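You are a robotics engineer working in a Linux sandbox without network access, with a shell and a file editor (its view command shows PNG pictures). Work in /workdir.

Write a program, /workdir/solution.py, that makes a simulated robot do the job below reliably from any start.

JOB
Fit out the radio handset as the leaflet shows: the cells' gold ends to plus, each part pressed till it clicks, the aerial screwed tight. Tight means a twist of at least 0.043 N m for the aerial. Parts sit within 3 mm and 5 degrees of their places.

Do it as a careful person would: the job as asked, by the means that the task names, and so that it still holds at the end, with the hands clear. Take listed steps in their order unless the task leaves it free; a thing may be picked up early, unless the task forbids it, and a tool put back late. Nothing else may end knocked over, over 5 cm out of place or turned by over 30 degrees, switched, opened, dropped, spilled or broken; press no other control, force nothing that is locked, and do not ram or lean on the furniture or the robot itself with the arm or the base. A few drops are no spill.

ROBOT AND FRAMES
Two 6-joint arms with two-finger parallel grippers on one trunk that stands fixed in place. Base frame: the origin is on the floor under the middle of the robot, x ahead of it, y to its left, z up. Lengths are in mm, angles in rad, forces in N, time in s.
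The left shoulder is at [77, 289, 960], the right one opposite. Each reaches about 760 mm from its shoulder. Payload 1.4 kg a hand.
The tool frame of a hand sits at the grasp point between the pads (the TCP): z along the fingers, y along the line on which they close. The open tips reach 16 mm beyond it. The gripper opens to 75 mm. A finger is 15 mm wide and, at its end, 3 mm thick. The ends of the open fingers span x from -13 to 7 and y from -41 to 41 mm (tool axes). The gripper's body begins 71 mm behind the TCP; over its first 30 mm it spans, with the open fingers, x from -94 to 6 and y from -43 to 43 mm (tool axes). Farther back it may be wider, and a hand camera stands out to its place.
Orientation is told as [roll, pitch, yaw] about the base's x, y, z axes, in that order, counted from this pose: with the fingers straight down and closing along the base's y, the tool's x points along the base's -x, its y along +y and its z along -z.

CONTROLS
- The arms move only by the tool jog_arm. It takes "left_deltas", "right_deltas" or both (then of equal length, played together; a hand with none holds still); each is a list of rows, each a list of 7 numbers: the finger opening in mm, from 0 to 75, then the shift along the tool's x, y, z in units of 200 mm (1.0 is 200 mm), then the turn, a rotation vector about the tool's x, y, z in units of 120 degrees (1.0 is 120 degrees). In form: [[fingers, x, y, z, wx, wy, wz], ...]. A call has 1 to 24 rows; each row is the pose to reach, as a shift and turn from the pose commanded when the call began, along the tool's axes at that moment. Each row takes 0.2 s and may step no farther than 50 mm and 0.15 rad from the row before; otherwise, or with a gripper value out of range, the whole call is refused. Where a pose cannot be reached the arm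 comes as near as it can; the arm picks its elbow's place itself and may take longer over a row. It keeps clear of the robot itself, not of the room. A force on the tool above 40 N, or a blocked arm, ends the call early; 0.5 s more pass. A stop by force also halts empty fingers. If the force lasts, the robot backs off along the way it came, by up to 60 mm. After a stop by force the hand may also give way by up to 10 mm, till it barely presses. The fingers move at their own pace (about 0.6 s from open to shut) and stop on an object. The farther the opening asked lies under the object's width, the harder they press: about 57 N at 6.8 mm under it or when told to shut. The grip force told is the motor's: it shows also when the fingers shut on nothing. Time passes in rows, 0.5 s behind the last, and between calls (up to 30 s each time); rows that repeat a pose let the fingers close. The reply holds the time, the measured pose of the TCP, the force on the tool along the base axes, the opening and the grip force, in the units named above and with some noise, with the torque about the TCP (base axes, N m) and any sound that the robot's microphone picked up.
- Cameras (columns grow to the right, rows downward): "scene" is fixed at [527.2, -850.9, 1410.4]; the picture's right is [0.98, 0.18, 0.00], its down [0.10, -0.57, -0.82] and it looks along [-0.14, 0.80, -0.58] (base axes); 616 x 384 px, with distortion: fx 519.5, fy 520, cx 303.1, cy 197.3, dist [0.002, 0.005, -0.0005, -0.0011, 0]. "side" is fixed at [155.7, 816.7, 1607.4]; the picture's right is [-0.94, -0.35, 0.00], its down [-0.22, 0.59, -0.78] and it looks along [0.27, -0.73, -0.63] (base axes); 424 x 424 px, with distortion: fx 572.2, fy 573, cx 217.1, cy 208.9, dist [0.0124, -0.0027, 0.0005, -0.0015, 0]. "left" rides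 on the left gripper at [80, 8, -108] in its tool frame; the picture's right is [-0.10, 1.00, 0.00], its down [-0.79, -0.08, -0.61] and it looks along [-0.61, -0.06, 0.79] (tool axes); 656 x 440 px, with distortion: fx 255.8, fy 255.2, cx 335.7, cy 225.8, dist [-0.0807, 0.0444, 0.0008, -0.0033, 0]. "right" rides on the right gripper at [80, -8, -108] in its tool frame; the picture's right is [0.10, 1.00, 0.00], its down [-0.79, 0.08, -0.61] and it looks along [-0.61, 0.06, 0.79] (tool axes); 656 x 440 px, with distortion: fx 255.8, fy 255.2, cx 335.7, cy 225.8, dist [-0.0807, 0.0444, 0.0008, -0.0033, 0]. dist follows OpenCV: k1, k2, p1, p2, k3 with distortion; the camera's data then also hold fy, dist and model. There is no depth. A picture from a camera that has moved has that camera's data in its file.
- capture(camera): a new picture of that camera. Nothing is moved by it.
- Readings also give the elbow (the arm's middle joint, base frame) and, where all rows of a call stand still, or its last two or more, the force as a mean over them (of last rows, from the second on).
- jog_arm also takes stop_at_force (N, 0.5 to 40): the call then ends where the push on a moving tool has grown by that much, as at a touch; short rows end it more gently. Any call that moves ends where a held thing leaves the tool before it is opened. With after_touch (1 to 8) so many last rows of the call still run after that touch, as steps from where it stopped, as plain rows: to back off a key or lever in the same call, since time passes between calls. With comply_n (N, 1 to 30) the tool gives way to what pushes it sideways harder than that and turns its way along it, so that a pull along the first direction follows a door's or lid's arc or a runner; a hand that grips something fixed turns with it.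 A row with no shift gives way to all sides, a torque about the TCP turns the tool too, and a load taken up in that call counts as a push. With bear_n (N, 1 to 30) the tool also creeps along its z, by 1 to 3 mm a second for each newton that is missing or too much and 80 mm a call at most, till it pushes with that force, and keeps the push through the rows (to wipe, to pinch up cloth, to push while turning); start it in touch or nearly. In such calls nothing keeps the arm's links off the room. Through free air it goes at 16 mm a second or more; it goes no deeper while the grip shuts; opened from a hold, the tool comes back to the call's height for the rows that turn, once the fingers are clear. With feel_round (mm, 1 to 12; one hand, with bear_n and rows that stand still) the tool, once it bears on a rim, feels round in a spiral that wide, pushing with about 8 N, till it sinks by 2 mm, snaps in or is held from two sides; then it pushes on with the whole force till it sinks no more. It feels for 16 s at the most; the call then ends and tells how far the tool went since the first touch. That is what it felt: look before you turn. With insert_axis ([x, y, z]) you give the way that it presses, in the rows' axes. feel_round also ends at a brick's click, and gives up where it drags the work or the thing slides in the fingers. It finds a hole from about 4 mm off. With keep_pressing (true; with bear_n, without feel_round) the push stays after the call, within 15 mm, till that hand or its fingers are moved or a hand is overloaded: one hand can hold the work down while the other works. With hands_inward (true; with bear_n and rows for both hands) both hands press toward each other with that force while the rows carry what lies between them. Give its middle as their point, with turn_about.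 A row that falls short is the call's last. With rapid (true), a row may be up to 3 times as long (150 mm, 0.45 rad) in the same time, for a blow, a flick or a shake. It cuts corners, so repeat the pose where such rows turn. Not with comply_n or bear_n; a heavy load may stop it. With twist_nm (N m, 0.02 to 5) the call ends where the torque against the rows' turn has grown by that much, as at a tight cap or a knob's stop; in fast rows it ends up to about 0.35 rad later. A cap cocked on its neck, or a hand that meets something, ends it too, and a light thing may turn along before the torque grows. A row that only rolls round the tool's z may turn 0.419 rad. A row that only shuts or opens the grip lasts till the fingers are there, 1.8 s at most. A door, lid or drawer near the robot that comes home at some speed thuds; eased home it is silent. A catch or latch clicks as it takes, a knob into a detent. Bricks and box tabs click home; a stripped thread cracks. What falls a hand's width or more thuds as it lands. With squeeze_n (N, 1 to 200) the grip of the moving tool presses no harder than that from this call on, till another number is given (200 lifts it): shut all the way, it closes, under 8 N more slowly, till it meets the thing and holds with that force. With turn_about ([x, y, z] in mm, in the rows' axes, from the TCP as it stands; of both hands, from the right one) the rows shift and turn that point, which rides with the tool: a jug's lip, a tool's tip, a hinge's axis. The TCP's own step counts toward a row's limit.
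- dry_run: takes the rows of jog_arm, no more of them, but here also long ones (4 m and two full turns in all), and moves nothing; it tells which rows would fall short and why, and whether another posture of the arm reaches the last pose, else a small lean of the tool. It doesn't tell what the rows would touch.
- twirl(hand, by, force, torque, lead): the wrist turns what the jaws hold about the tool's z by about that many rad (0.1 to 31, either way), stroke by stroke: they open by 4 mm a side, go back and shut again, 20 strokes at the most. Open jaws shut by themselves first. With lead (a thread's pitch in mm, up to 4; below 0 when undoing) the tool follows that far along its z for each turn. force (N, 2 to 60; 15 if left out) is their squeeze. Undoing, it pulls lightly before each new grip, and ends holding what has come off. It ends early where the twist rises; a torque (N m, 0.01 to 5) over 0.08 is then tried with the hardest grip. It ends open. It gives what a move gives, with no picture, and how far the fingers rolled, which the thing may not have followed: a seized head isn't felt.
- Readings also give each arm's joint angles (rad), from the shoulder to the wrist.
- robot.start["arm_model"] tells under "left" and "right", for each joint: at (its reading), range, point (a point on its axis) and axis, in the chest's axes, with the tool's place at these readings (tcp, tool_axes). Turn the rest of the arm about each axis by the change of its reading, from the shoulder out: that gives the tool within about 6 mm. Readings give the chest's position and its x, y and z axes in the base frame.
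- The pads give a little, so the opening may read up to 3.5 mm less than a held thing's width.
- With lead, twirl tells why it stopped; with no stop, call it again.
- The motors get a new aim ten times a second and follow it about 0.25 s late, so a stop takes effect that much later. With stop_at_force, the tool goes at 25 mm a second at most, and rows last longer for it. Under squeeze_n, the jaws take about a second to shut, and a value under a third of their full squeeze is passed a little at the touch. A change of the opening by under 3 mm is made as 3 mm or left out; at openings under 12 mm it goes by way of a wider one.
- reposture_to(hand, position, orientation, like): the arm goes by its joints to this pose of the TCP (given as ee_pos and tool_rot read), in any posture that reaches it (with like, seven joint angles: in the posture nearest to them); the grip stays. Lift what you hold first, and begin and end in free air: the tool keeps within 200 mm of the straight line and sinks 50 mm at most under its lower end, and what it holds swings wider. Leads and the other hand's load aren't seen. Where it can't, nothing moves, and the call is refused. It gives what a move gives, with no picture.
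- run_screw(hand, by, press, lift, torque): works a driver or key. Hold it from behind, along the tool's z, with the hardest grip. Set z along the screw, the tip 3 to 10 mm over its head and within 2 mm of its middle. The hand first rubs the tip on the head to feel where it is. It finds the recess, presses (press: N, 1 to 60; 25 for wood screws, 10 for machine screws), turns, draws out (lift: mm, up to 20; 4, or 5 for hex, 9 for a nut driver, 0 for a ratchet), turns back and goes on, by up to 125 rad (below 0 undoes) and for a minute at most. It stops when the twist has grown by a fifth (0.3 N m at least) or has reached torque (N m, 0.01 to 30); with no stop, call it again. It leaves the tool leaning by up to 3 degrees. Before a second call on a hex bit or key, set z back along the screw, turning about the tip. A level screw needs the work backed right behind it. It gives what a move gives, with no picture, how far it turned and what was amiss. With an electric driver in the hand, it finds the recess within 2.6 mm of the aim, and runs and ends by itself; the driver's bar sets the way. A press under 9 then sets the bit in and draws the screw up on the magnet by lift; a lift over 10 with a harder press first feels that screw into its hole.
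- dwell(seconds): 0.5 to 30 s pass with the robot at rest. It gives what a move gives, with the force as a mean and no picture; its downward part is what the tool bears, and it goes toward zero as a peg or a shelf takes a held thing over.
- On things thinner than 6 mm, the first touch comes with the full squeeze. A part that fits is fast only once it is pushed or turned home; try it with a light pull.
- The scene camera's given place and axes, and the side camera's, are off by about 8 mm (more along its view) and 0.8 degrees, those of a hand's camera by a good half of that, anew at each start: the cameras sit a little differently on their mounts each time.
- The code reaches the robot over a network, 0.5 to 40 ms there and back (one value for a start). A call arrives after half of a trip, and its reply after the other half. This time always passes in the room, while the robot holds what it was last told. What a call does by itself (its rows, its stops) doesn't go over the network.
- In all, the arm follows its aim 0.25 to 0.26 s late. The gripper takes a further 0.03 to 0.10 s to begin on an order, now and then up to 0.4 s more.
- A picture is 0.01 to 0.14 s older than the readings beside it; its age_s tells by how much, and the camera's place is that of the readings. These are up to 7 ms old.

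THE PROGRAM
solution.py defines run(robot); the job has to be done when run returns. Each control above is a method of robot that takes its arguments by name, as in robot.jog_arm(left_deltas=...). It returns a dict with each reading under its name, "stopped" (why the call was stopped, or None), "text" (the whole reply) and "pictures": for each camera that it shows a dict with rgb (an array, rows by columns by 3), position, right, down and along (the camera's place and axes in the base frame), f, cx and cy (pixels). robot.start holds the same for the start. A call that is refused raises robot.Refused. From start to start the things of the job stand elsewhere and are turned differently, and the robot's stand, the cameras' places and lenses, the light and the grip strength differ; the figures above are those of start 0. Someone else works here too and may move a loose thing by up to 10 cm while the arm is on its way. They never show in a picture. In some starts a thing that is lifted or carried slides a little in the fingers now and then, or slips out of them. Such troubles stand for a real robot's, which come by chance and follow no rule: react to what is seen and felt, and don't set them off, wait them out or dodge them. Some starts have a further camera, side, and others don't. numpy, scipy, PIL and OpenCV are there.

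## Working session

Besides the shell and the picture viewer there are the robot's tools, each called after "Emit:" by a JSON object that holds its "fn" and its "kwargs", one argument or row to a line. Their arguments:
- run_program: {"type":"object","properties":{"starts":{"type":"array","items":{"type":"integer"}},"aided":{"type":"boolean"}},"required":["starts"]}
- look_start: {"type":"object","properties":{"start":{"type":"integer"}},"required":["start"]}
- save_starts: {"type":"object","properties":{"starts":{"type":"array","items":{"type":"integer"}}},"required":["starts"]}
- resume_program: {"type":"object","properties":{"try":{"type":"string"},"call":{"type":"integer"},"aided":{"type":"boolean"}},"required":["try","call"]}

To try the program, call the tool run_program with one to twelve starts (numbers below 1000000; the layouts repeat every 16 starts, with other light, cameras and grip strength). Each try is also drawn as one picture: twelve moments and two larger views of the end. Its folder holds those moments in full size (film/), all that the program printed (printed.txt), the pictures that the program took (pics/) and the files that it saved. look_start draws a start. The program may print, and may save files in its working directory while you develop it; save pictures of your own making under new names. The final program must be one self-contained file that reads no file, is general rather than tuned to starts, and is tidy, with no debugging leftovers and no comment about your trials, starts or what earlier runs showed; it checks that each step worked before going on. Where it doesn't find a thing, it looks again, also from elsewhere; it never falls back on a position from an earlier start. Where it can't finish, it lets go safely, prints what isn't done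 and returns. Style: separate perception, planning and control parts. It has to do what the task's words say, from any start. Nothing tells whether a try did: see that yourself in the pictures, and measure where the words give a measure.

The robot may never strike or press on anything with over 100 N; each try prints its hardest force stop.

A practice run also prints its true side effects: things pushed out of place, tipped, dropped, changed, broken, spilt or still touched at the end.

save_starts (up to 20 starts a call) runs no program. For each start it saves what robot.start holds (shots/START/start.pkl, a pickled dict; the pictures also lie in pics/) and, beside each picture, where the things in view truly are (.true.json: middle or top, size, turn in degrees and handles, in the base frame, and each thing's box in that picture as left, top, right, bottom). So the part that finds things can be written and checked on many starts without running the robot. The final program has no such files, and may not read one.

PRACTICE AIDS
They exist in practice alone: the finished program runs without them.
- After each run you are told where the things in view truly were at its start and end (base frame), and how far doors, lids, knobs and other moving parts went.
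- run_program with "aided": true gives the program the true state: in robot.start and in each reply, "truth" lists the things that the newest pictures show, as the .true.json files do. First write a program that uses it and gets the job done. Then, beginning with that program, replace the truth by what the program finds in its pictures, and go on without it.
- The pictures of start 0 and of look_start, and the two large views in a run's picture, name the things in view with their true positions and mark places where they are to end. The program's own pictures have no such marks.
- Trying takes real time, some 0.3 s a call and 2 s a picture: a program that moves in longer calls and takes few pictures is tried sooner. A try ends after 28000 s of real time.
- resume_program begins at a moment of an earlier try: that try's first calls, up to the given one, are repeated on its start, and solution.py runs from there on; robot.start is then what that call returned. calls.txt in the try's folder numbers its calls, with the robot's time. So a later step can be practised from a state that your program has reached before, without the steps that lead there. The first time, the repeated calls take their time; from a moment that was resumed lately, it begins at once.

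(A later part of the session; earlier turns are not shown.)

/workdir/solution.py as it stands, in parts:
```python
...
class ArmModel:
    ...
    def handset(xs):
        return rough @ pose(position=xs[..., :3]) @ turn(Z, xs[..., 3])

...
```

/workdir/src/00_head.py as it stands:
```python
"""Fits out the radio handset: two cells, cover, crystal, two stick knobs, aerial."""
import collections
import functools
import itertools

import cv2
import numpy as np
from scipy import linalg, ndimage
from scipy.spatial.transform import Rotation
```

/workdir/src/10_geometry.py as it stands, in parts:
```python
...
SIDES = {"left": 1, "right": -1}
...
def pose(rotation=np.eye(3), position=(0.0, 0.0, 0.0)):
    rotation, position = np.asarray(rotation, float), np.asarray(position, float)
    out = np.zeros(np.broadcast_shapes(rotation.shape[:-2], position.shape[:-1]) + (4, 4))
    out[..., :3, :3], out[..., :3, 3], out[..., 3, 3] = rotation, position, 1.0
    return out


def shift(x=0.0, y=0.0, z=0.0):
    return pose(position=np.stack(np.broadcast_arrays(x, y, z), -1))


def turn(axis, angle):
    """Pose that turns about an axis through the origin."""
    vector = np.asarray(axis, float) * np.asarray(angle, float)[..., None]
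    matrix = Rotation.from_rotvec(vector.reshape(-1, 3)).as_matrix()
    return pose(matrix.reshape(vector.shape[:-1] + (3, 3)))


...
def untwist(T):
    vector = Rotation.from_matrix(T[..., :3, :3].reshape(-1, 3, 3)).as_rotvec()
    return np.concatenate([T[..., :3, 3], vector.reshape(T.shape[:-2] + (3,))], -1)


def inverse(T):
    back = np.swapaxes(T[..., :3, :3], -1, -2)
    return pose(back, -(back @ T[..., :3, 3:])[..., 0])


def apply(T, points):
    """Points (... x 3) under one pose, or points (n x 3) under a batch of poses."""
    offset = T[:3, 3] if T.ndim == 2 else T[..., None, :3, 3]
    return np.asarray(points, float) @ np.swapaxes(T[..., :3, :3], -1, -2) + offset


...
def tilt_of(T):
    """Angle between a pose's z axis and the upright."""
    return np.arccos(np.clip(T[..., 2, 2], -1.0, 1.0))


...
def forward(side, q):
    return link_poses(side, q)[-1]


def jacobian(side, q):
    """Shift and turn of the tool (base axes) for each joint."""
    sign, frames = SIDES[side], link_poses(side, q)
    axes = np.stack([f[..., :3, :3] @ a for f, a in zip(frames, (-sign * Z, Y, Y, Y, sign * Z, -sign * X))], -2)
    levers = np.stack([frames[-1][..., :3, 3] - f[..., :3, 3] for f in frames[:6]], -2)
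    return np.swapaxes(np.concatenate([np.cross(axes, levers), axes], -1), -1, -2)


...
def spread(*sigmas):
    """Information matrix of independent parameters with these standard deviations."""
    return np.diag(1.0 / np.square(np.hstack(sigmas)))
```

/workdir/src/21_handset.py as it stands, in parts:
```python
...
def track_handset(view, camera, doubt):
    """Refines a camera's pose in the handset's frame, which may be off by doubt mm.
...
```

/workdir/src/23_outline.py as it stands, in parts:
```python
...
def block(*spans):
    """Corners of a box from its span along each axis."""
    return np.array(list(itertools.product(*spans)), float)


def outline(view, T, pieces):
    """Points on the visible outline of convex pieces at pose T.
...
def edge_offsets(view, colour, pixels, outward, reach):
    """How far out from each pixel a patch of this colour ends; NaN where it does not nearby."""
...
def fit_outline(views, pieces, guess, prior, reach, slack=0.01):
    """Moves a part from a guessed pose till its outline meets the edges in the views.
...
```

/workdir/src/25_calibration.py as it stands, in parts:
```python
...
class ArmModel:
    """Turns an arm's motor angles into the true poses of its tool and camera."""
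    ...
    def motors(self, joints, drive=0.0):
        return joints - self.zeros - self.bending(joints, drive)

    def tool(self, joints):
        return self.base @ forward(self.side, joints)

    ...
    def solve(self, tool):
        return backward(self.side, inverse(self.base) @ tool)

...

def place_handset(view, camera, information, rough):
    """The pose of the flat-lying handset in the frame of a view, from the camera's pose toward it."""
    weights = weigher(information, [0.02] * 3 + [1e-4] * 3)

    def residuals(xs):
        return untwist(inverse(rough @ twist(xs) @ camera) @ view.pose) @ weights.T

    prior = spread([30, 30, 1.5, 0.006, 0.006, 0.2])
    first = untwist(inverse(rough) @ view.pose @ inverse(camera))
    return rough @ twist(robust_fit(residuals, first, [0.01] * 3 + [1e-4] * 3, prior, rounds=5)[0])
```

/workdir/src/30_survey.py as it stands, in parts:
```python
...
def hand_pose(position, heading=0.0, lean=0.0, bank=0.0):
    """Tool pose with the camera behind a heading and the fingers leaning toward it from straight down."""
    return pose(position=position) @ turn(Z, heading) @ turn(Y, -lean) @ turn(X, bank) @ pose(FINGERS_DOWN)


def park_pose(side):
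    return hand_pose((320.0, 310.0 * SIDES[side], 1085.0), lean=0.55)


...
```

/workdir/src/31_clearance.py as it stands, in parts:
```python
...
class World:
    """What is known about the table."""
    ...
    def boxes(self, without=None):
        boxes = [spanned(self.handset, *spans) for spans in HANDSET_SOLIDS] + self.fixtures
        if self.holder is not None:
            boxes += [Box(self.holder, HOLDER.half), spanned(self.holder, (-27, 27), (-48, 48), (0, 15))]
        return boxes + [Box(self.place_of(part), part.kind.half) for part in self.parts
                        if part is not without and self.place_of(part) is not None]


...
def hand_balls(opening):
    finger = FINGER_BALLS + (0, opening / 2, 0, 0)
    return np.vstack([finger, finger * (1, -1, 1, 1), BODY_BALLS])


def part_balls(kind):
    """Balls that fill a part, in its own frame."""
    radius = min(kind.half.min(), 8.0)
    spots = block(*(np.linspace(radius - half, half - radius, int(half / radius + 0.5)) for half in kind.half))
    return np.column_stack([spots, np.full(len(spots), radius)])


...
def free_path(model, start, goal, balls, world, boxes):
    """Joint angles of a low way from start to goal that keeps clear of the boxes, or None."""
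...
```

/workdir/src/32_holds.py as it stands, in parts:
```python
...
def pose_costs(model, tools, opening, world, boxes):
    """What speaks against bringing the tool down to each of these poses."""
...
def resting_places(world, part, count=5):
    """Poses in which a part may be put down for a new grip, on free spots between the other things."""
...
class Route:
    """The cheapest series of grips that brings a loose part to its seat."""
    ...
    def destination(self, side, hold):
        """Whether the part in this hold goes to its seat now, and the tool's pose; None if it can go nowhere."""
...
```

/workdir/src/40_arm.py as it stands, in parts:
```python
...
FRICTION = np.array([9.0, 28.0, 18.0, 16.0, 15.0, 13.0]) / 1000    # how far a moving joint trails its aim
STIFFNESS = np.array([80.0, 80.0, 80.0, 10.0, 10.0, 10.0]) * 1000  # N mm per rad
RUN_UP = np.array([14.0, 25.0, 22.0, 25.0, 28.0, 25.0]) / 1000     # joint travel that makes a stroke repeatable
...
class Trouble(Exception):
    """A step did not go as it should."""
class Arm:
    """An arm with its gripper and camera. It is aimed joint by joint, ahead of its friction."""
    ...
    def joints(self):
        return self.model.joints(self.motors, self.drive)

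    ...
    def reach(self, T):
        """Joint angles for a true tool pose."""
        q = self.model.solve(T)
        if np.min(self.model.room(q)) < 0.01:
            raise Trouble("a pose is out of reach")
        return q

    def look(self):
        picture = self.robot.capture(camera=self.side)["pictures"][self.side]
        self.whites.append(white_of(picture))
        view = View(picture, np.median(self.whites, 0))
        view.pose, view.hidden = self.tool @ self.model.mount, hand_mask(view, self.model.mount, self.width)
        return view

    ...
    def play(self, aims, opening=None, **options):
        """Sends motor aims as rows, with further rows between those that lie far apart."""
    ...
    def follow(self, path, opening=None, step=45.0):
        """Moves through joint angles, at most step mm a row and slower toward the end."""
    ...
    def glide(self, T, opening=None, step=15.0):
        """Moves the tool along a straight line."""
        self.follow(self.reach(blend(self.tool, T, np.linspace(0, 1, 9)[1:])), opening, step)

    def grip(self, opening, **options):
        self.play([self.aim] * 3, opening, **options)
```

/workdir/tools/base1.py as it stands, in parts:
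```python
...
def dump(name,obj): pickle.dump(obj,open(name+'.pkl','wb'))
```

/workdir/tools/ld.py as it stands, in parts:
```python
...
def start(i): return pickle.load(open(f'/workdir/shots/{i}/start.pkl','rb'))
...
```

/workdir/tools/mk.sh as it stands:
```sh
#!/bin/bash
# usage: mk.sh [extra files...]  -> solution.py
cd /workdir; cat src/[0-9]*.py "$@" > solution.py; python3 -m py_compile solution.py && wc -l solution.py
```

```bash
cd /workdir && python3 - <<'E'
s=open('src/40_arm.py').read()
s=s.rstrip('\n')+'''

    def slopes(self, q, point):
        """Shift of a point of the tool, and the tool's turn, for each joint."""
        slopes = jacobian(self.side, q)
        slopes[:3] += np.cross(slopes[3:].T, forward(self.side, q)[:3, :3] @ point).T
        return np.vstack([self.model.base[:3, :3] @ slopes[:3], self.model.base[:3, :3] @ slopes[3:]])

    def rest(self):
        """Aims that leave every joint where it is, held by its friction."""
        return self.motors + 0.3 * FRICTION * self.drive

    def stroke(self, q, signs):
        """Backs off the joints that have a sign, then runs them up to q in its direction."""
        target, slot = self.model.motors(q, signs), (np.int32(signs < 0), np.arange(6))
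        back = np.where(signs, target - signs * (FRICTION + RUN_UP), self.rest())
        end = np.where(signs, target + 0.8 * signs * FRICTION - self.stroke_bias[slot], self.rest())
        drive = self.drive
        self.play([(self.aim + back) / 2, back, back, *np.linspace(back, end, 6)[1:], end, end])
        self.drive = np.where(signs, signs, drive)
        self.stroke_bias[slot] += 0.2 * np.abs(signs) * np.clip(self.motors - target, -0.01, 0.01)

    def stroke_signs(self, q, point):
        """Directions for a stroke to q that bring a point of the tool from straight above."""
        choices = block(*[(-1, 1)] * 6)
        backs = -choices[:, None] * RUN_UP * self.slopes(q, point)[:3]
        dips = np.maximum(-backs[:, 2], 0).sum(1)
        return choices[(4 * dips + np.linalg.norm(backs[:, :2].sum(2), axis=1)).argmin()]

    def miss(self, T, point):
        return apply(self.tool, point) - apply(T, point)

    def settle(self, T, point, tolerance, tries=3):
        """Brings a point of the tool to where it lies at pose T, with all joints."""
        q = self.reach(T)
        for _ in range(tries):
            self.stroke(q, self.stroke_signs(q, point))
            if np.linalg.norm(self.miss(T, point)) < tolerance:
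                break
'''
open('src/40_arm.py','w').write(s+'\n\n')
E
cat > exp/dev.py <<'E'
import pickle,os,re,time
np.set_printoptions(precision=2,suppress=True,linewidth=190)
START=int(re.search(r'start(\d+)',os.getcwd()).group(1))
def load(robot):
    d=pickle.load(open(f'/workdir/tmp/world{START}.pkl','rb')); w=World(d['H']); w.holder=d['holder']; w.fixtures=[Box(*b) for b in d['fixtures']]; w.ground=d['ground']
    for p,T in zip(w.parts,d['parts']): p.pose=T
    arms={s:Arm(robot,s) for s in SIDES}
    for s,a in arms.items(): a.model=ArmModel(s,*d['models'][s][:2]); a.whites=list(d['models'][s][2])
    return arms,w
def u8(rgb): return (np.clip(rgb/1.25,0,1)**.8*255).astype(np.uint8)
NPIC=[0]
def snap(name,v,items=(),zoom=2):
    im=cv2.resize(u8(v.rgb),None,fx=zoom,fy=zoom,interpolation=cv2.INTER_CUBIC)
    for T,pcs in items:
        for col,pl,px,o in outline(v,T,pcs):
            e=edge_offsets(v,col,px,o,3)
            for p,k in zip(px,e): cv2.circle(im,tuple(((p+.5)*zoom-.5).round().astype(int).tolist()),1,(0,255,0) if abs(k)<1.3 else (255,0,255) if k!=k else (255,255,0),-1)
    NPIC[0]+=1; cv2.imwrite('d%03d_%s.png'%(NPIC[0],name),im[...,::-1])
    pickle.dump((dict(focal=v.focal,centre=v.centre,dist=v.dist,pose=v.pose,hidden=v.hidden,rgb=v.rgb.astype(np.float16)),[T for T,_ in items]),open('d%03d_%s.pkl'%(NPIC[0],name),'wb'))
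def deg(T): v=untwist(T); return np.r_[v[:3],np.degrees(v[3:])]
E
cat > exp/e1.py <<'E'
def run(robot):
    arms,w=load(robot); print(os.getcwd())
    for s,a in arms.items(): a.follow([a.reach(park_pose(s))])
    a=arms['left']; log=[]
    spot=np.array([400,280,w.table])
    for lean,head in ((0,0),(.5,0),(.5,1.2)):
        T=hand_pose(spot,head,lean)@shift(z=-TIP); tip=np.array([0,0,TIP])
        a.follow([a.reach(shift(z=60)@T)],0)
        for k in range(3): a.settle(shift(z=8)@T,tip,0,1); print('miss',a.miss(shift(z=8)@T,tip))
        q0=a.joints; m0=a.motors; S=a.slopes(q0,tip); p0=apply(a.tool,tip); T0=a.tool; rest=a.rest()
        for d in (4,8,12,16):
            aim=rest.copy(); aim[1]=m0[1]+FRICTION[1]+d/-S[2,1]; a.play([aim]*3); print(d,apply(a.tool,tip)-spot,a.force)
        m1=a.motors; rest=a.rest(); rest[1]=m1[1]+FRICTION[1]; p1=apply(a.tool,tip); T1=a.tool; S=a.slopes(a.joints,tip)
        for F in (3,6,10,15,20,25,10,0):
            aim=rest+(S[:3].T@(-F*Z))/STIFFNESS; a.play([(aim+a.aim)/2]+[aim]*5)
            tau=jacobian('left',a.motors).T@np.r_[a.force,1000*np.array(a.reply['left_wrist_torque'])]
            log.append(np.r_[a.aim-a.motors,tau]); print('F',F,apply(a.tool,tip)-p1,deg(inverse(T1)@a.tool)[3:],a.force,(a.motors-m1)*1000,tau/1000)
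        a.follow([a.reach(shift(z=60)@T)])
    log=np.array(log)
    for j in range(6): print(j,np.polyfit(log[:,j],log[:,6+j],1)/1000)
E
tools/mk.sh exp/dev.py exp/e1.py
```

```text
1405 solution.py
```

Emit:
{"fn": "run_program", "kwargs": {
  "starts": [0]
}}

```text
start 0: the program crashed; ended at 66 s after 35 calls; force stops 0; side effects: none; picture: runs/015_start0/film.png
truly, at the start (base frame, mm): radio handset middle [512.0, -40.0, 767.0], turned -15.0 degrees; green cell middle [528.0, -178.0, 747.0], turned 19.0 degrees; green cell middle [544.0, -258.0, 747.0], turned -81.0 degrees; cell cover middle [456.0, 128.0, 752.0], turned 62.0 degrees; crystal middle [372.0, -50.0, 744.0], turned 130.0 degrees; red stick knob middle [329.0, 32.0, 750.0], turned 69.0 degrees; blue stick knob middle [362.0, 156.0, 750.0], turned 93.0 degrees; aerial middle [482.0, -198.0, 798.0], turned -77.0 degrees; yellow two-by-two sloped brick middle [405.0, -465.0, 752.0], turned 87.0 degrees; black two-by-two sloped brick middle [405.0, -375.0, 752.0], turned 94.0 degrees; red two-by-two sloped brick middle [480.0, -465.0, 752.0], turned 92.0 degrees; toy wheel middle [485.0, -561.0, 754.0], turned to 0.0 degrees (shut 0.0, open 360.0); black two-by-two sloped brick middle [480.0, -375.0, 752.0], turned 97.0 degrees; dark grey wheeled base middle [525.0, -610.0, 758.0], turned -90.0 degrees; grey two-by-four building plate middle [555.0, -465.0, 745.0], turned -82.0 degrees; toy wheel middle [565.0, -561.0, 754.0], turned to 0.0 degrees (shut 0.0, open 360.0)
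truly, at the end (base frame, mm): radio handset middle [512.0, -40.0, 767.0], turned -15.0 degrees; green cell middle [528.0, -178.0, 747.0], turned 19.0 degrees; green cell middle [544.0, -258.0, 747.0], turned -81.0 degrees; cell cover middle [456.0, 128.0, 752.0], turned 62.0 degrees; crystal middle [372.0, -50.0, 744.0], turned 130.0 degrees; red stick knob middle [329.0, 32.0, 750.0], turned 69.0 degrees; blue stick knob middle [362.0, 156.0, 750.0], turned 93.0 degrees; aerial middle [482.0, -198.0, 798.0], turned -77.0 degrees; black two-by-two sloped brick middle [405.0, -375.0, 752.0], turned 94.0 degrees; cell holder middle [431.0, -210.0, 750.0], turned -77.0 degrees; black two-by-two sloped brick middle [480.0, -375.0, 752.0], turned 97.0 degrees; yellow two-by-two sloped brick middle [405.0, -465.0, 752.0], turned 87.0 degrees; red two-by-two sloped brick middle [480.0, -465.0, 752.0], turned 92.0 degrees; red two-by-two sloped brick middle [555.0, -375.0, 752.0], turned -90.0 degrees; grey two-by-four building plate middle [555.0, -465.0, 745.0], turned -82.0 degrees
truly, parts that move: toy wheel turns from 0 (shut) to 360 (open) degrees: 0 at the start, 0 to 0 on the way, 0 at the end; toy wheel turns from 0 (shut) to 360 (open) degrees: 0 at the start, 0 to 0 on the way, 0 at the end
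]
F 10 [ -2.47   0.19 -18.63] [ 0.01  0.34 -0.1 ] [0.33 0.12 1.56] [ -0.67  47.61   8.35 -50.    -0.4    1.3 ] [-0.02 -0.48 -0.24  0.09  0.01 -0.02]
F 15 [ -3.92   0.25 -26.64] [ 0.01  0.23 -0.11] [ 0.52 -0.07  1.61] [ -0.44  64.3   18.67 -79.01  -0.34   1.53] [ 0.03 -0.58 -0.36  0.01 -0.03 -0.02]
F 20 [ -4.04   0.74 -33.21] [-0.12 -0.    0.03] [0.29 0.24 1.7 ] [  -0.2    79.36   23.73 -103.      2.02   -0.2 ] [-0.06 -0.53 -0.24  0.09 -0.03 -0.03]
F 25 [ -6.22   0.71 -42.95] [-0.1  -0.   -0.11] [0.33 0.18 1.48] [   0.02  102.05   32.97 -134.99    1.78    2.01] [-0.05 -0.47 -0.22  0.08 -0.03 -0.02]
F 10 [-16.72   1.05 -36.47] [-0.13  2.44 -0.04] [ 2.1   0.13 -2.25] [ -0.21  89.59  32.46 -80.02   0.12   0.56] [-0.06  0.06 -0.75 -0.71  0.04 -0.03]
F 0 [-18.62   0.71 -20.51] [-0.16  3.41  0.1 ] [-0.68  0.4  -2.27] [  0.34  53.54  22.38 -16.86  -0.36  -0.99] [-0.09  0.76  0.45 -0.07  0.04 -0.05]
miss [-2.11  0.48 -2.24]
miss [-2.59  1.21 -2.3 ]
miss [-3.29  0.47 -2.22]
4 [-8.88  1.03 -2.07] [ 0.19 -0.65  1.84]
8 [-11.06   1.    -5.87] [0.07 0.11 2.13]
12 [-15.     1.41 -10.88] [0.02 0.1  2.2 ]
16 [-16.98   1.66 -13.65] [-0.37 -0.05  1.77]
F 3 [-8.27  0.67 -8.19] [-0.09  1.73  0.07] [ 0.24 -0.11  1.8 ] [ 0.49 24.42  4.31  3.31 -0.52 -0.64] [ 0.04 -0.6  -0.44 -0.18  0.02 -0.02]
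F 6 [-16.35   1.73 -12.93] [-0.23  3.49  0.05] [0.31 0.09 1.92] [-0.38 36.46  6.11 20.54 -0.72 -0.8 ] [-0.03 -0.64 -0.47 -0.19  0.04 -0.01]
F 10 [-32.97   3.62 -20.76] [-0.46  6.55  0.02] [ 0.01 -0.7   1.56] [-1.64 53.65 19.42 44.1  -1.39 -1.  ] [ 0.16 -0.45 -0.25 -0.08 -0.09  0.05]
F 15 [-53.5    4.16 -27.76] [-0.67 10.64  0.19] [ 0.   -0.04  1.73] [ 0.03 71.2  28.26 89.83 -1.71  0.7 ] [ 0.03 -0.45 -0.22 -0.05  0.04 -0.03]
F 20 [-71.76   6.36 -31.96] [-0.9  13.88  0.14] [0.01 0.1  1.74] [ -1.8   80.26  43.8  122.3   -2.56  -0.5 ] [-0.01 -0.37 -0.14  0.02  0.06 -0.02]
Traceback (most recent call last):
  File "solution.py", line 1400, in run
    aim=rest+(S[:3].T@(-F*Z))/STIFFNESS; a.play([(aim+a.aim)/2]+[aim]*5)
                                         ~~~~~~^^^^^^^^^^^^^^^^^^^^^^^^^
  File "solution.py", line 1305, in play
    raise Trouble("the %s arm stopped: %s" % (self.side, self.reply["stopped"] or "out of reach"))
<run_path>.Trouble: the left arm stopped: out of reach
```

```bash
cd /workdir && python3 - <<'E'
s=open('exp/e1.py').read()
s=s.replace("""    spot=np.array([400,280,w.table])
""","")
s=s.replace("""        T=hand_pose(spot,head,lean)@shift(z=-TIP); tip=np.array([0,0,TIP])
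        a.follow([a.reach(shift(z=60)@T)],0)
""","""        spots=resting_places(w,w.parts[4])[::9,:3,3]*(1,1,0)+w.table*Z
        Ts=hand_pose(spots,head,lean)@shift(z=-TIP); c=pose_costs(a.model,shift(z=4)@Ts,0,w,w.boxes()); T=Ts[c.argmin()]; spot=spots[c.argmin()]; print(spot,c); tip=np.array([0,0,TIP])
        if c.min()>100: continue
        a.follow([a.reach(shift(z=130)@T),a.reach(shift(z=30)@T)],0)
""").replace("a.follow([a.reach(shift(z=60)@T)])","a.follow([a.reach(shift(z=130)@T)])")
open('exp/e1.py','w').write(s)
E
tools/mk.sh exp/dev.py exp/e1.py
```

```text
1406 solution.py
```

Emit:
{"fn": "run_program", "kwargs": {
  "starts": [0]
}}

```text
start 0: the program ran to its end; ended at 107 s after 55 calls; force stops 0; side effects: none; picture: runs/016_start0/film.png
truly, at the start (base frame, mm): radio handset middle [512.0, -40.0, 767.0], turned -15.0 degrees; green cell middle [528.0, -178.0, 747.0], turned 19.0 degrees; green cell middle [544.0, -258.0, 747.0], turned -81.0 degrees; cell cover middle [456.0, 128.0, 752.0], turned 62.0 degrees; crystal middle [372.0, -50.0, 744.0], turned 130.0 degrees; red stick knob middle [329.0, 32.0, 750.0], turned 69.0 degrees; blue stick knob middle [362.0, 156.0, 750.0], turned 93.0 degrees; aerial middle [482.0, -198.0, 798.0], turned -77.0 degrees; yellow two-by-two sloped brick middle [405.0, -465.0, 752.0], turned 87.0 degrees; black two-by-two sloped brick middle [405.0, -375.0, 752.0], turned 94.0 degrees; red two-by-two sloped brick middle [480.0, -465.0, 752.0], turned 92.0 degrees; toy wheel middle [485.0, -561.0, 754.0], turned to 0.0 degrees (shut 0.0, open 360.0); black two-by-two sloped brick middle [480.0, -375.0, 752.0], turned 97.0 degrees; dark grey wheeled base middle [525.0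, -610.0, 758.0], turned -90.0 degrees; grey two-by-four building plate middle [555.0, -465.0, 745.0], turned -82.0 degrees; toy wheel middle [565.0, -561.0, 754.0], turned to 0.0 degrees (shut 0.0, open 360.0)
truly, at the end (base frame, mm): radio handset middle [512.0, -40.0, 767.0], turned -15.0 degrees; green cell middle [528.0, -178.0, 747.0], turned 19.0 degrees; green cell middle [544.0, -258.0, 747.0], turned -81.0 degrees; cell cover middle [456.0, 128.0, 752.0], turned 62.0 degrees; crystal middle [372.0, -50.0, 744.0], turned 130.0 degrees; red stick knob middle [329.0, 32.0, 750.0], turned 69.0 degrees; blue stick knob middle [362.0, 156.0, 750.0], turned 93.0 degrees; aerial middle [482.0, -198.0, 798.0], turned -77.0 degrees; cell holder middle [431.0, -210.0, 750.0], turned -77.0 degrees; leaflet middle [728.0, -47.0, 873.0], turned -92.0 degrees; black two-by-two sloped brick middle [405.0, -375.0, 752.0], turned 94.0 degrees; black two-by-two sloped brick middle [480.0, -375.0, 752.0], turned 97.0 degrees; yellow two-by-two sloped brick middle [405.0, -465.0, 752.0], turned 87.0 degrees; red two-by-two sloped brick middle [480.0, -465.0, 752.0], turned 92.0 degrees; red two-by-two sloped brick middle [555.0, -375.0, 752.0], turned -90.0 degrees; grey two-by-four building plate middle [555.0, -465.0, 745.0], turned -82.0 degrees
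truly, parts that move: toy wheel turns from 0 (shut) to 360 (open) degrees: 0 at the start, 0 to 0 on the way, 0 at the end; toy wheel turns from 0 (shut) to 360 (open) degrees: 0 at the start, 0 to 0 on the way, 0 at the end
  0.04 -0.05] [-2.62  1.44 11.15] [-0.49 -1.    1.92  0.45 -1.6  -1.03] [ 0.11 -3.8  -1.35  0.15  0.15 -0.08]
F 10 [-0.61  0.92 -0.44] [-0.03  0.09  0.07] [-2.75  1.41 15.51] [ 0.1  -0.82  3.41  0.41 -0.95 -1.9 ] [ 0.13 -5.49 -2.3  -0.04  0.24 -0.08]
F 15 [-1.36  2.4  -1.14] [-0.18  0.43  0.13] [-2.16  1.22 20.15] [-1.05  0.21  2.95  5.97 -2.73 -3.3 ] [ 0.06 -7.5  -3.67 -0.47  0.41 -0.07]
F 20 [-3.74  4.13 -2.48] [-0.51  0.82  0.31] [-1.79  0.88 23.99] [-0.62  0.62  6.53 11.33 -1.44 -3.42] [ 0.09 -9.06 -4.69 -0.73  0.46 -0.05]
F 25 [-6.75  7.32 -7.45] [-1.02  1.6   0.51] [-0.53  0.07 26.98] [-1.44 10.96  8.77 15.31 -2.07 -4.03] [  0.08 -10.51  -5.9   -1.19   0.54  -0.01]
F 10 [-0.26  1.63 -0.37] [-0.03  0.21  0.07] [-0.92 -0.33 16.2 ] [-1.23 -0.66  2.05  2.79 -2.83 -3.74] [ 0.27 -6.33 -3.55 -0.72  0.25  0.04]
F 0 [-0.45 -1.29  0.53] [ 0.21 -0.12  0.13] [-1.19  0.61  7.36] [ 2.85 -2.15  2.09 -2.84 -0.66 -0.85] [ 0.08 -2.69 -1.2  -0.1   0.06 -0.02]
[428.81  64.92 737.25] [1000.   1000.   1000.      1.85    1.46]
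miss [-0.06  0.26  2.22]
miss [ 1.11 -0.23  0.48]
miss [-1.34  1.35 -0.61]
4 [-2.88  2.78  3.82] [-0.58  0.05  3.65]
8 [-2.97  2.67  3.62] [-0.66  0.34  4.11]
12 [-2.78  2.68  3.52] [-0.12 -0.92  5.06]
16 [-3.    2.79  3.3 ] [-1.58  1.06  6.84]
F 3 [0.09 0.08 0.1 ] [-0.02  0.   -0.05] [-1.92  0.94  6.49] [ 0.49  0.04 -0.51  0.7  -0.11  0.53] [ 0.1  -2.24 -0.52  0.69  0.11 -0.08]
F 6 [-0.02 -0.33 -0.02] [-0.05  0.12 -0.1 ] [-2.05  1.69  9.07] [ 0.57  0.45 -1.23  0.78 -2.22  1.23] [-0.1  -3.12 -0.76  0.97  0.29 -0.15]
F 10 [-0.5  -1.06 -0.55] [-0.04  0.24 -0.08] [-1.47  1.51 12.64] [ 1.46  1.06 -0.56 -0.81 -4.3   1.73] [-0.2  -4.72 -1.67  0.91  0.46 -0.08]
F 15 [-0.63 -0.69 -1.08] [-0.19  0.3  -0.15] [-1.67  1.72 18.4 ] [ 0.74  2.68 -1.44  0.32 -5.97  2.69] [-0.22 -6.96 -2.62  1.23  0.66 -0.12]
F 20 [-1.23 -1.   -1.51] [-0.25  0.29 -0.03] [-0.96  1.15 23.76] [ 1.67  3.92 -1.88  1.11 -6.39  2.43] [-0.19 -9.35 -3.97  1.17  0.87 -0.06]
F 25 [-3.28  1.2  -4.51] [-0.74  0.15  0.21] [-1.28  0.78 28.21] [ 0.98  8.66  3.44  0.64 -6.84  1.67] [  0.02 -11.13  -4.78   1.33   0.98  -0.05]
F 10 [-0.2  -0.56 -0.67] [-0.2   0.24 -0.16] [-2.17  0.41 15.59] [ 0.38  3.15 -3.99  2.58 -4.94  2.53] [ 0.33 -5.98 -2.3   0.96  0.38 -0.06]
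F 0 [0.46 0.33 0.47] [-0.1   0.08 -0.07] [-2.7   0.58  5.58] [-0.57  0.36 -3.04  3.09 -1.14 -0.4 ] [ 0.48 -1.8  -0.22  0.74  0.01 -0.16]
0 [-34.9   -0.03]
1 [-75.14   0.48]
2 [-76.67   0.02]
3 [-10.62   0.4 ]
4 [-9.06 -0.  ]
5 [11.34 -0.12]
```

```bash
cd /workdir && cat runs/016_start0/printed.txt
```

```text
/workdir/runs/016_start0
[368.81  94.92 737.25] [   0.45 1000.   1000.      0.42    0.48]
miss [-1.87 -0.05 -0.61]
miss [-0.37 -0.33 -1.51]
miss [ 0.81  1.1  -0.55]
4 [-2.08  2.58  1.55] [-0.05 -0.03  1.85]
8 [-2.74  3.03  0.7 ] [-0.65  0.69  5.67]
12 [-2.81  3.03  0.62] [-1.68  1.54  6.02]
16 [-2.94  2.92  0.5 ] [-1.37  1.95  8.21]
F 3 [ 0.02 -0.22  0.12] [-0.06 -0.11  0.05] [-0.99  1.1   7.06] [ 0.3  -1.01  0.89 -1.13  1.84  0.35] [-0.13 -2.17 -0.59  0.62 -0.08 -0.05]
F 6 [ 0.03 -0.2  -0.08] [-0.06 -0.11  0.05] [0.92 0.11 8.95] [ 0.3  -0.55  0.99 -1.69  1.84  0.35] [-0.21 -3.21 -1.68  0.24 -0.11 -0.02]
F 10 [ 0.16  0.17 -0.39] [-0.17 -0.12  0.04] [-1.33  1.62 14.23] [ 0.24  0.69  0.12 -1.08  3.58  0.27] [-0.17 -4.51 -1.47  1.09 -0.2  -0.12]
F 15 [ 0.1   0.4  -0.57] [-0.17 -0.17  0.09] [-0.03  0.93 18.05] [ 0.26 -0.09  2.34 -3.36  4.14 -0.68] [-0.27 -6.12 -2.64  0.91 -0.31 -0.05]
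F 20 [ 0.27  0.9  -1.07] [-0.28 -0.23 -0.04] [-0.32  1.25 23.  ] [-0.05  0.54  3.35 -4.93  6.26  1.02] [-0.26 -7.75 -3.27  1.2  -0.34 -0.12]
F 25 [-1.03  2.14 -1.81] [-0.4  -0.   -0.04] [ 0.24  0.62 28.19] [-0.9   0.89  7.42 -4.85  6.08  0.02] [-0.25 -9.63 -4.32  1.3  -0.53 -0.03]
F 10 [ 0.09  0.35 -0.46] [-0.17 -0.23  0.04] [-0.38  0.47 17.32] [ 0.34 -1.17  3.63 -4.47  4.56  0.43] [-0.   -5.93 -2.58  0.81 -0.29 -0.09]
F 0 [ 0.02 -0.89  0.4 ] [-0.02 -0.13  0.14] [-0.23  0.79  5.53] [ 1.01 -0.97 -0.7  -0.07  0.99  0.07] [-0.17 -1.82 -0.67  0.35  0.03 -0.05]
[428.81  64.92 737.25] [0.74 0.74 0.82 0.77 0.74]
miss [-0.05  1.14 -0.5 ]
miss [-1.67  1.57 -0.43]
miss [-1.98  1.17 -0.83]
4 [-3.4   2.07  3.35] [-0.63  0.29  3.59]
8 [-3.61  1.97  3.25] [-0.86  0.89  5.26]
12 [-3.31  2.38  3.02] [-2.61  1.68  8.5 ]
16 [-3.42  2.4   2.91] [-4.04  1.86  9.08]
F 3 [0.22 0.06 0.11] [ 0.05 -0.07 -0.02] [-2.82  1.39  9.56] [ 0.39 -0.74  1.43 -0.85 -0.22 -0.6 ] [ 0.14 -3.17 -0.95  0.23  0.16 -0.06]
F 6 [ 0.06  0.7  -0.02] [ 0.03  0.04 -0.05] [-2.62  1.44 11.15] [-0.49 -1.    1.92  0.45 -1.6  -1.03] [ 0.11 -3.8  -1.35  0.15  0.15 -0.08]
F 10 [-0.61  0.92 -0.44] [-0.03  0.09  0.07] [-2.75  1.41 15.51] [ 0.1  -0.82  3.41  0.41 -0.95 -1.9 ] [ 0.13 -5.49 -2.3  -0.04  0.24 -0.08]
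F 15 [-1.36  2.4  -1.14] [-0.18  0.43  0.13] [-2.16  1.22 20.15] [-1.05  0.21  2.95  5.97 -2.73 -3.3 ] [ 0.06 -7.5  -3.67 -0.47  0.41 -0.07]
F 20 [-3.74  4.13 -2.48] [-0.51  0.82  0.31] [-1.79  0.88 23.99] [-0.62  0.62  6.53 11.33 -1.44 -3.42] [ 0.09 -9.06 -4.69 -0.73  0.46 -0.05]
F 25 [-6.75  7.32 -7.45] [-1.02  1.6   0.51] [-0.53  0.07 26.98] [-1.44 10.96  8.77 15.31 -2.07 -4.03] [  0.08 -10.51  -5.9   -1.19   0.54  -0.01]
F 10 [-0.26  1.63 -0.37] [-0.03  0.21  0.07] [-0.92 -0.33 16.2 ] [-1.23 -0.66  2.05  2.79 -2.83 -3.74] [ 0.27 -6.33 -3.55 -0.72  0.25  0.04]
F 0 [-0.45 -1.29  0.53] [ 0.21 -0.12  0.13] [-1.19  0.61  7.36] [ 2.85 -2.15  2.09 -2.84 -0.66 -0.85] [ 0.08 -2.69 -1.2  -0.1   0.06 -0.02]
[428.81  64.92 737.25] [1000.   1000.   1000.      1.85    1.46]
miss [-0.06  0.26  2.22]
miss [ 1.11 -0.23  0.48]
miss [-1.34  1.35 -0.61]
4 [-2.88  2.78  3.82] [-0.58  0.05  3.65]
8 [-2.97  2.67  3.62] [-0.66  0.34  4.11]
12 [-2.78  2.68  3.52] [-0.12 -0.92  5.06]
16 [-3.    2.79  3.3 ] [-1.58  1.06  6.84]
F 3 [0.09 0.08 0.1 ] [-0.02  0.   -0.05] [-1.92  0.94  6.49] [ 0.49  0.04 -0.51  0.7  -0.11  0.53] [ 0.1  -2.24 -0.52  0.69  0.11 -0.08]
F 6 [-0.02 -0.33 -0.02] [-0.05  0.12 -0.1 ] [-2.05  1.69  9.07] [ 0.57  0.45 -1.23  0.78 -2.22  1.23] [-0.1  -3.12 -0.76  0.97  0.29 -0.15]
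F 10 [-0.5  -1.06 -0.55] [-0.04  0.24 -0.08] [-1.47  1.51 12.64] [ 1.46  1.06 -0.56 -0.81 -4.3   1.73] [-0.2  -4.72 -1.67  0.91  0.46 -0.08]
F 15 [-0.63 -0.69 -1.08] [-0.19  0.3  -0.15] [-1.67  1.72 18.4 ] [ 0.74  2.68 -1.44  0.32 -5.97  2.69] [-0.22 -6.96 -2.62  1.23  0.66 -0.12]
F 20 [-1.23 -1.   -1.51] [-0.25  0.29 -0.03] [-0.96  1.15 23.76] [ 1.67  3.92 -1.88  1.11 -6.39  2.43] [-0.19 -9.35 -3.97  1.17  0.87 -0.06]
F 25 [-3.28  1.2  -4.51] [-0.74  0.15  0.21] [-1.28  0.78 28.21] [ 0.98  8.66  3.44  0.64 -6.84  1.67] [  0.02 -11.13  -4.78   1.33   0.98  -0.05]
F 10 [-0.2  -0.56 -0.67] [-0.2   0.24 -0.16] [-2.17  0.41 15.59] [ 0.38  3.15 -3.99  2.58 -4.94  2.53] [ 0.33 -5.98 -2.3   0.96  0.38 -0.06]
F 0 [0.46 0.33 0.47] [-0.1   0.08 -0.07] [-2.7   0.58  5.58] [-0.57  0.36 -3.04  3.09 -1.14 -0.4 ] [ 0.48 -1.8  -0.22  0.74  0.01 -0.16]
0 [-34.9   -0.03]
1 [-75.14   0.48]
2 [-76.67   0.02]
3 [-10.62   0.4 ]
4 [-9.06 -0.  ]
5 [11.34 -0.12]
```

```bash
cd /workdir && python3 - <<'E'
s=open('src/00_head.py').read()
s=s.replace("from scipy import linalg, ndimage","from scipy import linalg, ndimage, optimize")
open('src/00_head.py','w').write(s)
s=open('src/40_arm.py').read()
s=s[:s.index("    def stroke(self, q, signs):")]+'''    def stroke(self, q, run):
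        """Backs the joints off by their runs and brings them to q; those without a run rest."""
        signs, drive = np.sign(run), self.drive
        target, slot = self.model.motors(q, signs), (np.int32(signs < 0), np.arange(6))
        back, start, end = (np.where(signs, aim, self.rest()) for aim in (
            target - run + FRICTION * np.tanh((target - run - self.motors) / 0.01), target - run + 0.3 * signs * FRICTION,
            target + 0.8 * signs * FRICTION - self.stroke_bias[slot]))
        self.play([(self.aim + back) / 2, back, back, *np.linspace(start, end, 5), end, end])
        self.drive = np.where(signs, signs, drive)
        self.stroke_bias[slot] += 0.2 * np.abs(signs) * np.clip(self.motors - target, -0.01, 0.01)

    def run_from_above(self, q, point, height=16.0):
        """Runs for all joints that together bring a point of the tool straight down."""
        slopes, options = self.slopes(q, point)[:3], []
        for signs in block(*[(-1, 1)] * 6):
            steps = slopes * signs * RUN_UP
            more, lack = optimize.nnls(np.vstack([steps, np.eye(6)]), np.append(-height * Z - steps.sum(1), np.zeros(6)))
            options.append((lack + 0.3 * np.maximum(steps[2] * (1 + more), 0).sum(), signs * RUN_UP * (1 + more)))
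        return min(options, key=lambda option: option[0])[1]

    def miss(self, T, point):
        return apply(self.tool, point) - apply(T, point)

    def settle(self, T, point, tolerance, tries=3):
        """Brings a point of the tool down to where it lies at pose T, with all joints."""
        q = self.reach(T)
        for _ in range(tries):
            self.stroke(q, self.run_from_above(q, point))
            if np.linalg.norm(self.miss(T, point)) < tolerance:
                break

    def landing(self, point, level):
        """Where a point of the tool meets a level if the shoulder alone lowers it."""
        place, way = apply(self.tool, point), self.slopes(self.joints, point)[:3, 1]
        return place + way * (level - place[2]) / way[2]

    def trim(self, point, goal, tolerance, tries=8):
        """Swings the wrist till the shoulder alone would lower a point of the tool onto the goal."""
        for _ in range(tries):
            error = (goal - self.landing(point, goal[2]))[:2]
            if np.linalg.norm(error) < tolerance:
                break
            slopes = self.slopes(self.joints, point)[:3]
            steps = np.linalg.solve((slopes[:2, 3:5] - np.outer(slopes[:2, 1] / slopes[2, 1], slopes[2, 3:5])), error)
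            needed = np.abs(steps) * np.linalg.norm(slopes[:, 3:5], axis=0) > 0.6 * tolerance
            q, run = self.joints, np.zeros(6)
            q[3:5] += steps
            run[3:5] = needed * RUN_UP[3:5] * np.where(slopes[2, 3:5] > 0, -1, 1)
            self.stroke(q, run)
        return np.linalg.norm((goal - self.landing(point, goal[2]))[:2])

    def lower(self, point, depth):
        """Lowers a point of the tool by the shoulder alone."""
        start, end = self.rest(), self.rest()
        start[1] = self.motors[1] + 0.7 * FRICTION[1]
        end[1] = self.motors[1] + FRICTION[1] - depth / self.slopes(self.joints, point)[2, 1]
        drive = self.drive
        self.play([*np.linspace(start, end, 5), end])
        self.drive = np.where(np.arange(6) == 1, 1.0, drive)

    def push(self, point, force, ahead=0.0):
        """Bears down on a point of the tool, which may give way by so many mm before the force fades."""
        slopes = self.slopes(self.joints, point)
        way = np.linalg.lstsq(slopes, np.append(-ahead * Z, np.zeros(3)), rcond=None)[0]
        aim = self.motors + way - force * slopes[2] / STIFFNESS
        drive = self.drive
        self.play([*np.linspace(self.aim, aim, 4)[1:], aim])
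        self.drive = drive


'''
open('src/40_arm.py','w').write(s)
s=open('src/25_calibration.py').read()
s=s.replace("def place_handset(view, camera, information, rough):","def place_handset(view, camera, information, rough, doubt):")
s=s.replace("prior = spread([30, 30, 1.5, 0.006, 0.006, 0.2])","prior = spread([doubt, doubt, min(doubt, 2.0), 0.006, 0.006, doubt / 150])")
open('src/25_calibration.py','w').write(s)
E
cat >> exp/dev.py <<'E'
def travel(a,w,T,opening,part=None,G=None):
    balls=hand_balls(max(opening,a.width) if G is None else a.width)
    if G is not None: b=part_balls(part.kind); balls=np.vstack([balls,np.c_[apply(G,b[:,:3]),b[:,3]]])
    path=free_path(a.model,a.joints,a.reach(T),balls,w,w.boxes(part if G is not None else None))
    if path is None: raise Trouble('no path')
    a.follow(path,opening)
def see_handset(a,w,v,doubt):
    f=track_handset(v,inverse(w.handset)@v.pose,max(3.,doubt))
    if f is None: print('  handset not seen'); return
    H=place_handset(v,*f,w.handset,doubt); print('  handset moved',deg(inverse(w.handset)@H),'sd',np.sqrt(np.diag(np.linalg.inv(f[1]+1e-6*np.eye(6))))[:3]); w.handset=H
def see_held(a,part,G,v,name,sig=(2,.3,1.2,.01,.05,.01)):
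    P=v.pose; v.pose=a.model.mount
    G2,met,_=fit_outline([v],part.kind.pieces,G,spread(sig),4.); snap(name,v,[(G2,part.kind.pieces)]); v.pose=P
    print('  held %.2f'%met,G2[:3,3]-G[:3,3],np.degrees(untwist(G2@inverse(G))[3:])); return G2 if met>.4 else G
def pick(arms,w,part):
    r=Route({s:a.model for s,a in arms.items()},w,part); c,side,hold,T=r.grip(); a=arms[side]
    for o in arms.values():
        if o is not a and np.linalg.norm((o.tool-park_pose(o.side))[:3,3])>30: travel(o,w,park_pose(o.side),75)
    opening=min(75,hold.width+12); travel(a,w,shift(z=40)@T,opening); v=a.look()
    P,met,_=fit_outline([v],part.kind.pieces,part.pose,spread([5,5,.3,.003,.003,.1]),8.); snap('pre',v,[(P,part.kind.pieces)])
    print(part.name,side,'lean %.0f'%np.degrees(np.pi-tilt_of(T)),'seen %.2f'%met,P[:3,3]-part.pose[:3,3])
    N=inverse(T)@part.pose
    if met>.4: T=P@inverse(N); part.pose=P
    tip=np.array([0,0,TIP]); a.settle(T,tip,1.5); print('  miss',a.miss(T,tip))
    T0=a.tool; a.grip(0); print('  width',a.width,a.reply[side+'_grip_force'],deg(inverse(T0)@a.tool))
    G=inverse(a.tool)@part.pose; th=untwist(G@inverse(N))[4]; G=pose(position=(G[0,3],N[1,3],G[2,3]))@turn(Y,th)@pose(N[:3,:3])
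    a.glide(shift(z=35)@a.tool); G=see_held(a,part,G,a.look(),'lift')
    return a,G,r
def insert(a,w,part,G,r,off=(0,0),forces=(3,6,10,14,18,22,26),release=True):
    seated,T=r.destination(a.side,Hold(inverse(G),a.width+1.5,0))
    if not seated:
        travel(a,w,shift(z=25)@T,0,part,G); foot=np.array([0,0,TIP]); a.settle(shift(z=2)@T,foot,1.5); a.lower(foot,4); part.pose=a.tool@G
        a.grip(min(75,a.width+10)); a.glide(shift(z=40)@a.tool); return False
    S=inverse(w.handset)@T@G; low=part.kind.half[2]
    def goal(h): return w.handset@shift(off[0],off[1],part.travel+h)@S@inverse(G)
    def foot(): return apply(G@inverse(S),S[:3,3]-low*Z)
    print('  seat lean %.0f'%np.degrees(np.pi-tilt_of(T)))
    travel(a,w,goal(35),0,part,G); v=a.look(); see_handset(a,w,v,6); G=see_held(a,part,G,v,'high',(1,.3,.5,.01,.03,.01))
    way=a.slopes(a.reach(goal(3)),foot())[:3,1]; up=pose(position=3*way/way[2])
    a.settle(up@goal(0),foot(),1.5); v=a.look(); see_handset(a,w,v,1.5); G=see_held(a,part,G,v,'low',(1,.3,.5,.01,.03,.01))
    if np.linalg.norm(a.miss(up@goal(0),foot()))>1.8: a.settle(up@goal(0),foot(),1.5)
    mouth=apply(goal(0),foot()); c0=a.reply['clock']; e=a.trim(foot(),mouth,.35); print('  trimmed %.2f in %.0fs'%(e,a.reply['clock']-c0),deg(inverse(w.handset@S)@a.tool@G))
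    def show(tag): print('  ',tag,deg(shift(*-S[:3,3])@inverse(w.handset)@a.tool@G@inverse(pose(S[:3,:3]))),a.force,'w %.1f'%a.width,[l for l in a.reply['text'].split('\n') if 'sound' in l or 'click' in l or 'hear' in l],[k for k in a.reply if 'sound' in k])
    a.lower(foot(),6); show('low'); clicks=a.clicks
    for F in forces:
        left=apply(inverse(w.handset)@a.tool@G,np.zeros(3))[2]-S[2,3]
        a.push(foot(),F,np.clip(left,0,5)); show(F)
        if a.clicks>clicks: print(a.reply['text'][-300:]); break
    v=a.look(); G=see_held(a,part,G,v,'pressed',(1,.3,1,.01,.03,.01)); H=w.handset; see_handset(a,w,v,1.5); show('seen'); w.handset=H
    if not release: return G
    a.push(foot(),0); show('eased'); a.grip(min(75,a.width+7)); a.glide(shift(z=40)@a.tool); v=a.look(); see_handset(a,w,v,3)
    P,met,_=fit_outline([v],part.kind.pieces,w.handset@S,spread([1,1,3,.03,.03,.03]),5.); snap('after',v,[(P,part.kind.pieces)]); print('  after %.2f'%met,deg(inverse(w.handset)@P@inverse(pose(S[:3,:3]))))
    part.seated=True; return True
E
cat > exp/e2.py <<'E'
def run(robot):
    arms,w=load(robot)
    for s,a in arms.items(): a.follow([a.reach(park_pose(s))])
    for part in w.parts[:2]:
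        for k in range(3):
            a,G,r=pick(arms,w,part)
            if insert(a,w,part,G,r): break
E
tools/mk.sh exp/dev.py exp/e2.py
```

```text
1486 solution.py
```

Emit:
{"fn": "run_program", "kwargs": {
  "starts": [0]
}}

```text
start 0: the program ran to its end; ended at 103 s after 61 calls; force stops 0; side effects: none; picture: runs/017_start0/film.png
truly, at the start (base frame, mm): radio handset middle [512.0, -40.0, 767.0], turned -15.0 degrees; green cell middle [528.0, -178.0, 747.0], turned 19.0 degrees; green cell middle [544.0, -258.0, 747.0], turned -81.0 degrees; cell cover middle [456.0, 128.0, 752.0], turned 62.0 degrees; crystal middle [372.0, -50.0, 744.0], turned 130.0 degrees; red stick knob middle [329.0, 32.0, 750.0], turned 69.0 degrees; blue stick knob middle [362.0, 156.0, 750.0], turned 93.0 degrees; aerial middle [482.0, -198.0, 798.0], turned -77.0 degrees; yellow two-by-two sloped brick middle [405.0, -465.0, 752.0], turned 87.0 degrees; black two-by-two sloped brick middle [405.0, -375.0, 752.0], turned 94.0 degrees; red two-by-two sloped brick middle [480.0, -465.0, 752.0], turned 92.0 degrees; toy wheel middle [485.0, -561.0, 754.0], turned to 0.0 degrees (shut 0.0, open 360.0); black two-by-two sloped brick middle [480.0, -375.0, 752.0], turned 97.0 degrees; dark grey wheeled base middle [525.0, -610.0, 758.0], turned -90.0 degrees; grey two-by-four building plate middle [555.0, -465.0, 745.0], turned -82.0 degrees; toy wheel middle [565.0, -561.0, 754.0], turned to 0.0 degrees (shut 0.0, open 360.0)
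truly, at the end (base frame, mm): radio handset middle [510.0, -41.0, 767.0], turned -15.0 degrees; green cell middle [501.0, -76.0, 783.0], turned -16.0 degrees; green cell middle [509.0, -47.0, 783.0], turned -16.0 degrees; cell cover middle [456.0, 128.0, 752.0], turned 62.0 degrees; crystal middle [372.0, -50.0, 744.0], turned 130.0 degrees; red stick knob middle [329.0, 32.0, 750.0], turned 69.0 degrees; blue stick knob middle [362.0, 156.0, 750.0], turned 93.0 degrees; aerial middle [480.0, -199.0, 798.0], turned -77.0 degrees; cell holder middle [429.0, -210.0, 750.0], turned -77.0 degrees; leaflet middle [728.0, -47.0, 873.0], turned -92.0 degrees; red two-by-two sloped brick middle [555.0, -375.0, 752.0], turned -90.0 degrees; black two-by-two sloped brick middle [480.0, -375.0, 752.0], turned 97.0 degrees; black two-by-two sloped brick middle [405.0, -375.0, 752.0], turned 94.0 degrees; red two-by-two sloped brick middle [480.0, -465.0, 752.0], turned 92.0 degrees; grey two-by-four building plate middle [555.0, -465.0, 745.0], turned -82.0 degrees; yellow two-by-two sloped brick middle [405.0, -465.0, 752.0], turned 87.0 degrees
truly, parts that move: toy wheel turns from 0 (shut) to 360 (open) degrees: 0 at the start, 0 to 0 on the way, 0 at the end; toy wheel turns from 0 (shut) to 360 (open) degrees: 0 at the start, 0 to 0 on the way, 0 at the end
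.52 0.2 ]
  held 0.79 [-0.01 -0.17  0.02] [-0.01 -0.86 -0.13]
  trimmed 0.31 in 0s [ 1.06  0.71 16.65  0.13  0.09  0.07]
   low [-0.16 -0.95 10.43 -0.32  0.65  0.04] [-1.1 -0.4  0.5] w 12.7 [] []
   3 [-0.52 -2.01  9.2  -0.43  0.76  0.01] [2.1 1.  4.1] w 12.7 [] []
   6 [-0.16 -2.65  8.69 -0.43  0.87 -0.11] [1.7 0.6 5.4] w 12.7 [] []
   10 [-1.31 -2.33  8.16 -0.54  0.99 -0.03] [ 0.  -0.4  8.9] w 12.7 [] []
   14 [-0.79 -2.32  3.28 -0.43  0.99 -0.11] [ 1.4  0.2 12.7] w 12.7 [] []
   18 [-0.57 -2.72 -0.72 -0.43  0.99 -0.11] [ 1.4  0.5 17. ] w 12.7 [] []
   22 [-2.37 -3.57 -2.6  -0.82  1.15 -0.06] [ 1.   0.2 20.7] w 12.7 [] []
   26 [-4.52 -3.94 -4.86 -0.99  1.43  0.12] [ 0.3 -1.1 24.8] w 12.7 [] []
  held 0.62 [-0.63  0.12 -0.84] [-0.05  6.85 -0.12]
  handset not seen
   seen [-4.16 -3.79 -3.87 -0.98  8.28  0.2 ] [ 0.3 -1.1 24.8] w 12.7 [] []
   eased [ 1.02 -1.01  0.87 -0.24  7.22  0.06] [-0.4  0.1  5. ] w 12.9 [] []
  handset moved [-0.29 -0.57  0.65 -0.27 -0.39  0.22] sd [0.6  0.46 0.17]
  after 0.75 [ 3.   -6.4  40.28  0.67  7.99  0.77]
second cell right lean 10 seen 0.40 [ 6.35  0.97 -0.17]
  miss [ 0.76 -0.3   1.62]
  width 12.9 57.1 [ 0.65 -0.42  0.83  0.1   0.05 -0.12]
  held 0.13 [-1.96 -0.02 -0.21] [-0.   -0.12  0.13]
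  seat lean 22
  handset moved [-1.02  0.43 -0.12  0.02  0.3   0.06] sd [1.16 0.61 0.42]
  held 0.09 [2.5  0.19 1.8 ] [0.12 3.47 0.88]
  handset moved [-0.43  0.14 -0.39  0.14  0.1   0.13] sd [0.53 0.42 0.23]
  held 0.53 [5.09 0.7  0.55] [0.1  0.57 0.43]
  trimmed 0.25 in 0s [ 0.96  5.98 14.11 -0.16 -0.07  0.07]
   low [-0.58  0.13  9.94 -0.53  0.39 -0.08] [-0.1  0.6  2.1] w 12.9 [] []
   3 [-0.26 -0.16  8.37 -0.88  0.11 -0.04] [ 2.2 -0.5  1.6] w 12.9 [] []
   6 [-0.12 -4.69  0.24 -2.11  0.06 -0.4 ] [-0.4  0.3  2.1] w 12.9 [] []
   10 [-0.45 -5.34 -0.82 -2.39  0.02 -0.46] [1.7 1.1 8.1] w 12.9 [] []
   14 [-1.41 -5.32 -1.76 -2.62  0.08 -0.39] [-1.1  0.1 12.2] w 12.9 [] []
   18 [-2.26 -5.35 -2.4  -2.78  0.21 -0.36] [-0.4 -0.3 17.1] w 12.9 [] []
   22 [-3.47 -6.42 -3.53 -2.99  0.44 -0.28] [-0.6 -0.5 21.5] w 12.9 [] []
   26 [-5.22 -8.18 -5.6  -3.38  0.73 -0.23] [-2.1 -0.8 25.3] w 12.9 [] []
  held 0.66 [-1.85  0.07  1.07] [-0.01  2.39  0.08]
  handset not seen
   seen [-3.22 -7.91 -6.28 -3.36  3.02  0.44] [-2.1 -0.8 25.3] w 12.9 [] []
   eased [ 1.23 -3.02  0.09 -2.05  2.18  0.3 ] [4.4 0.5 2.9] w 12.9 [] []
  handset moved [-0.35  0.28  0.68 -0.02  0.01 -0.21] sd [0.59 0.55 0.24]
  after 0.68 [ -1.07 -37.48  45.58  -0.28   8.9    2.21]
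```

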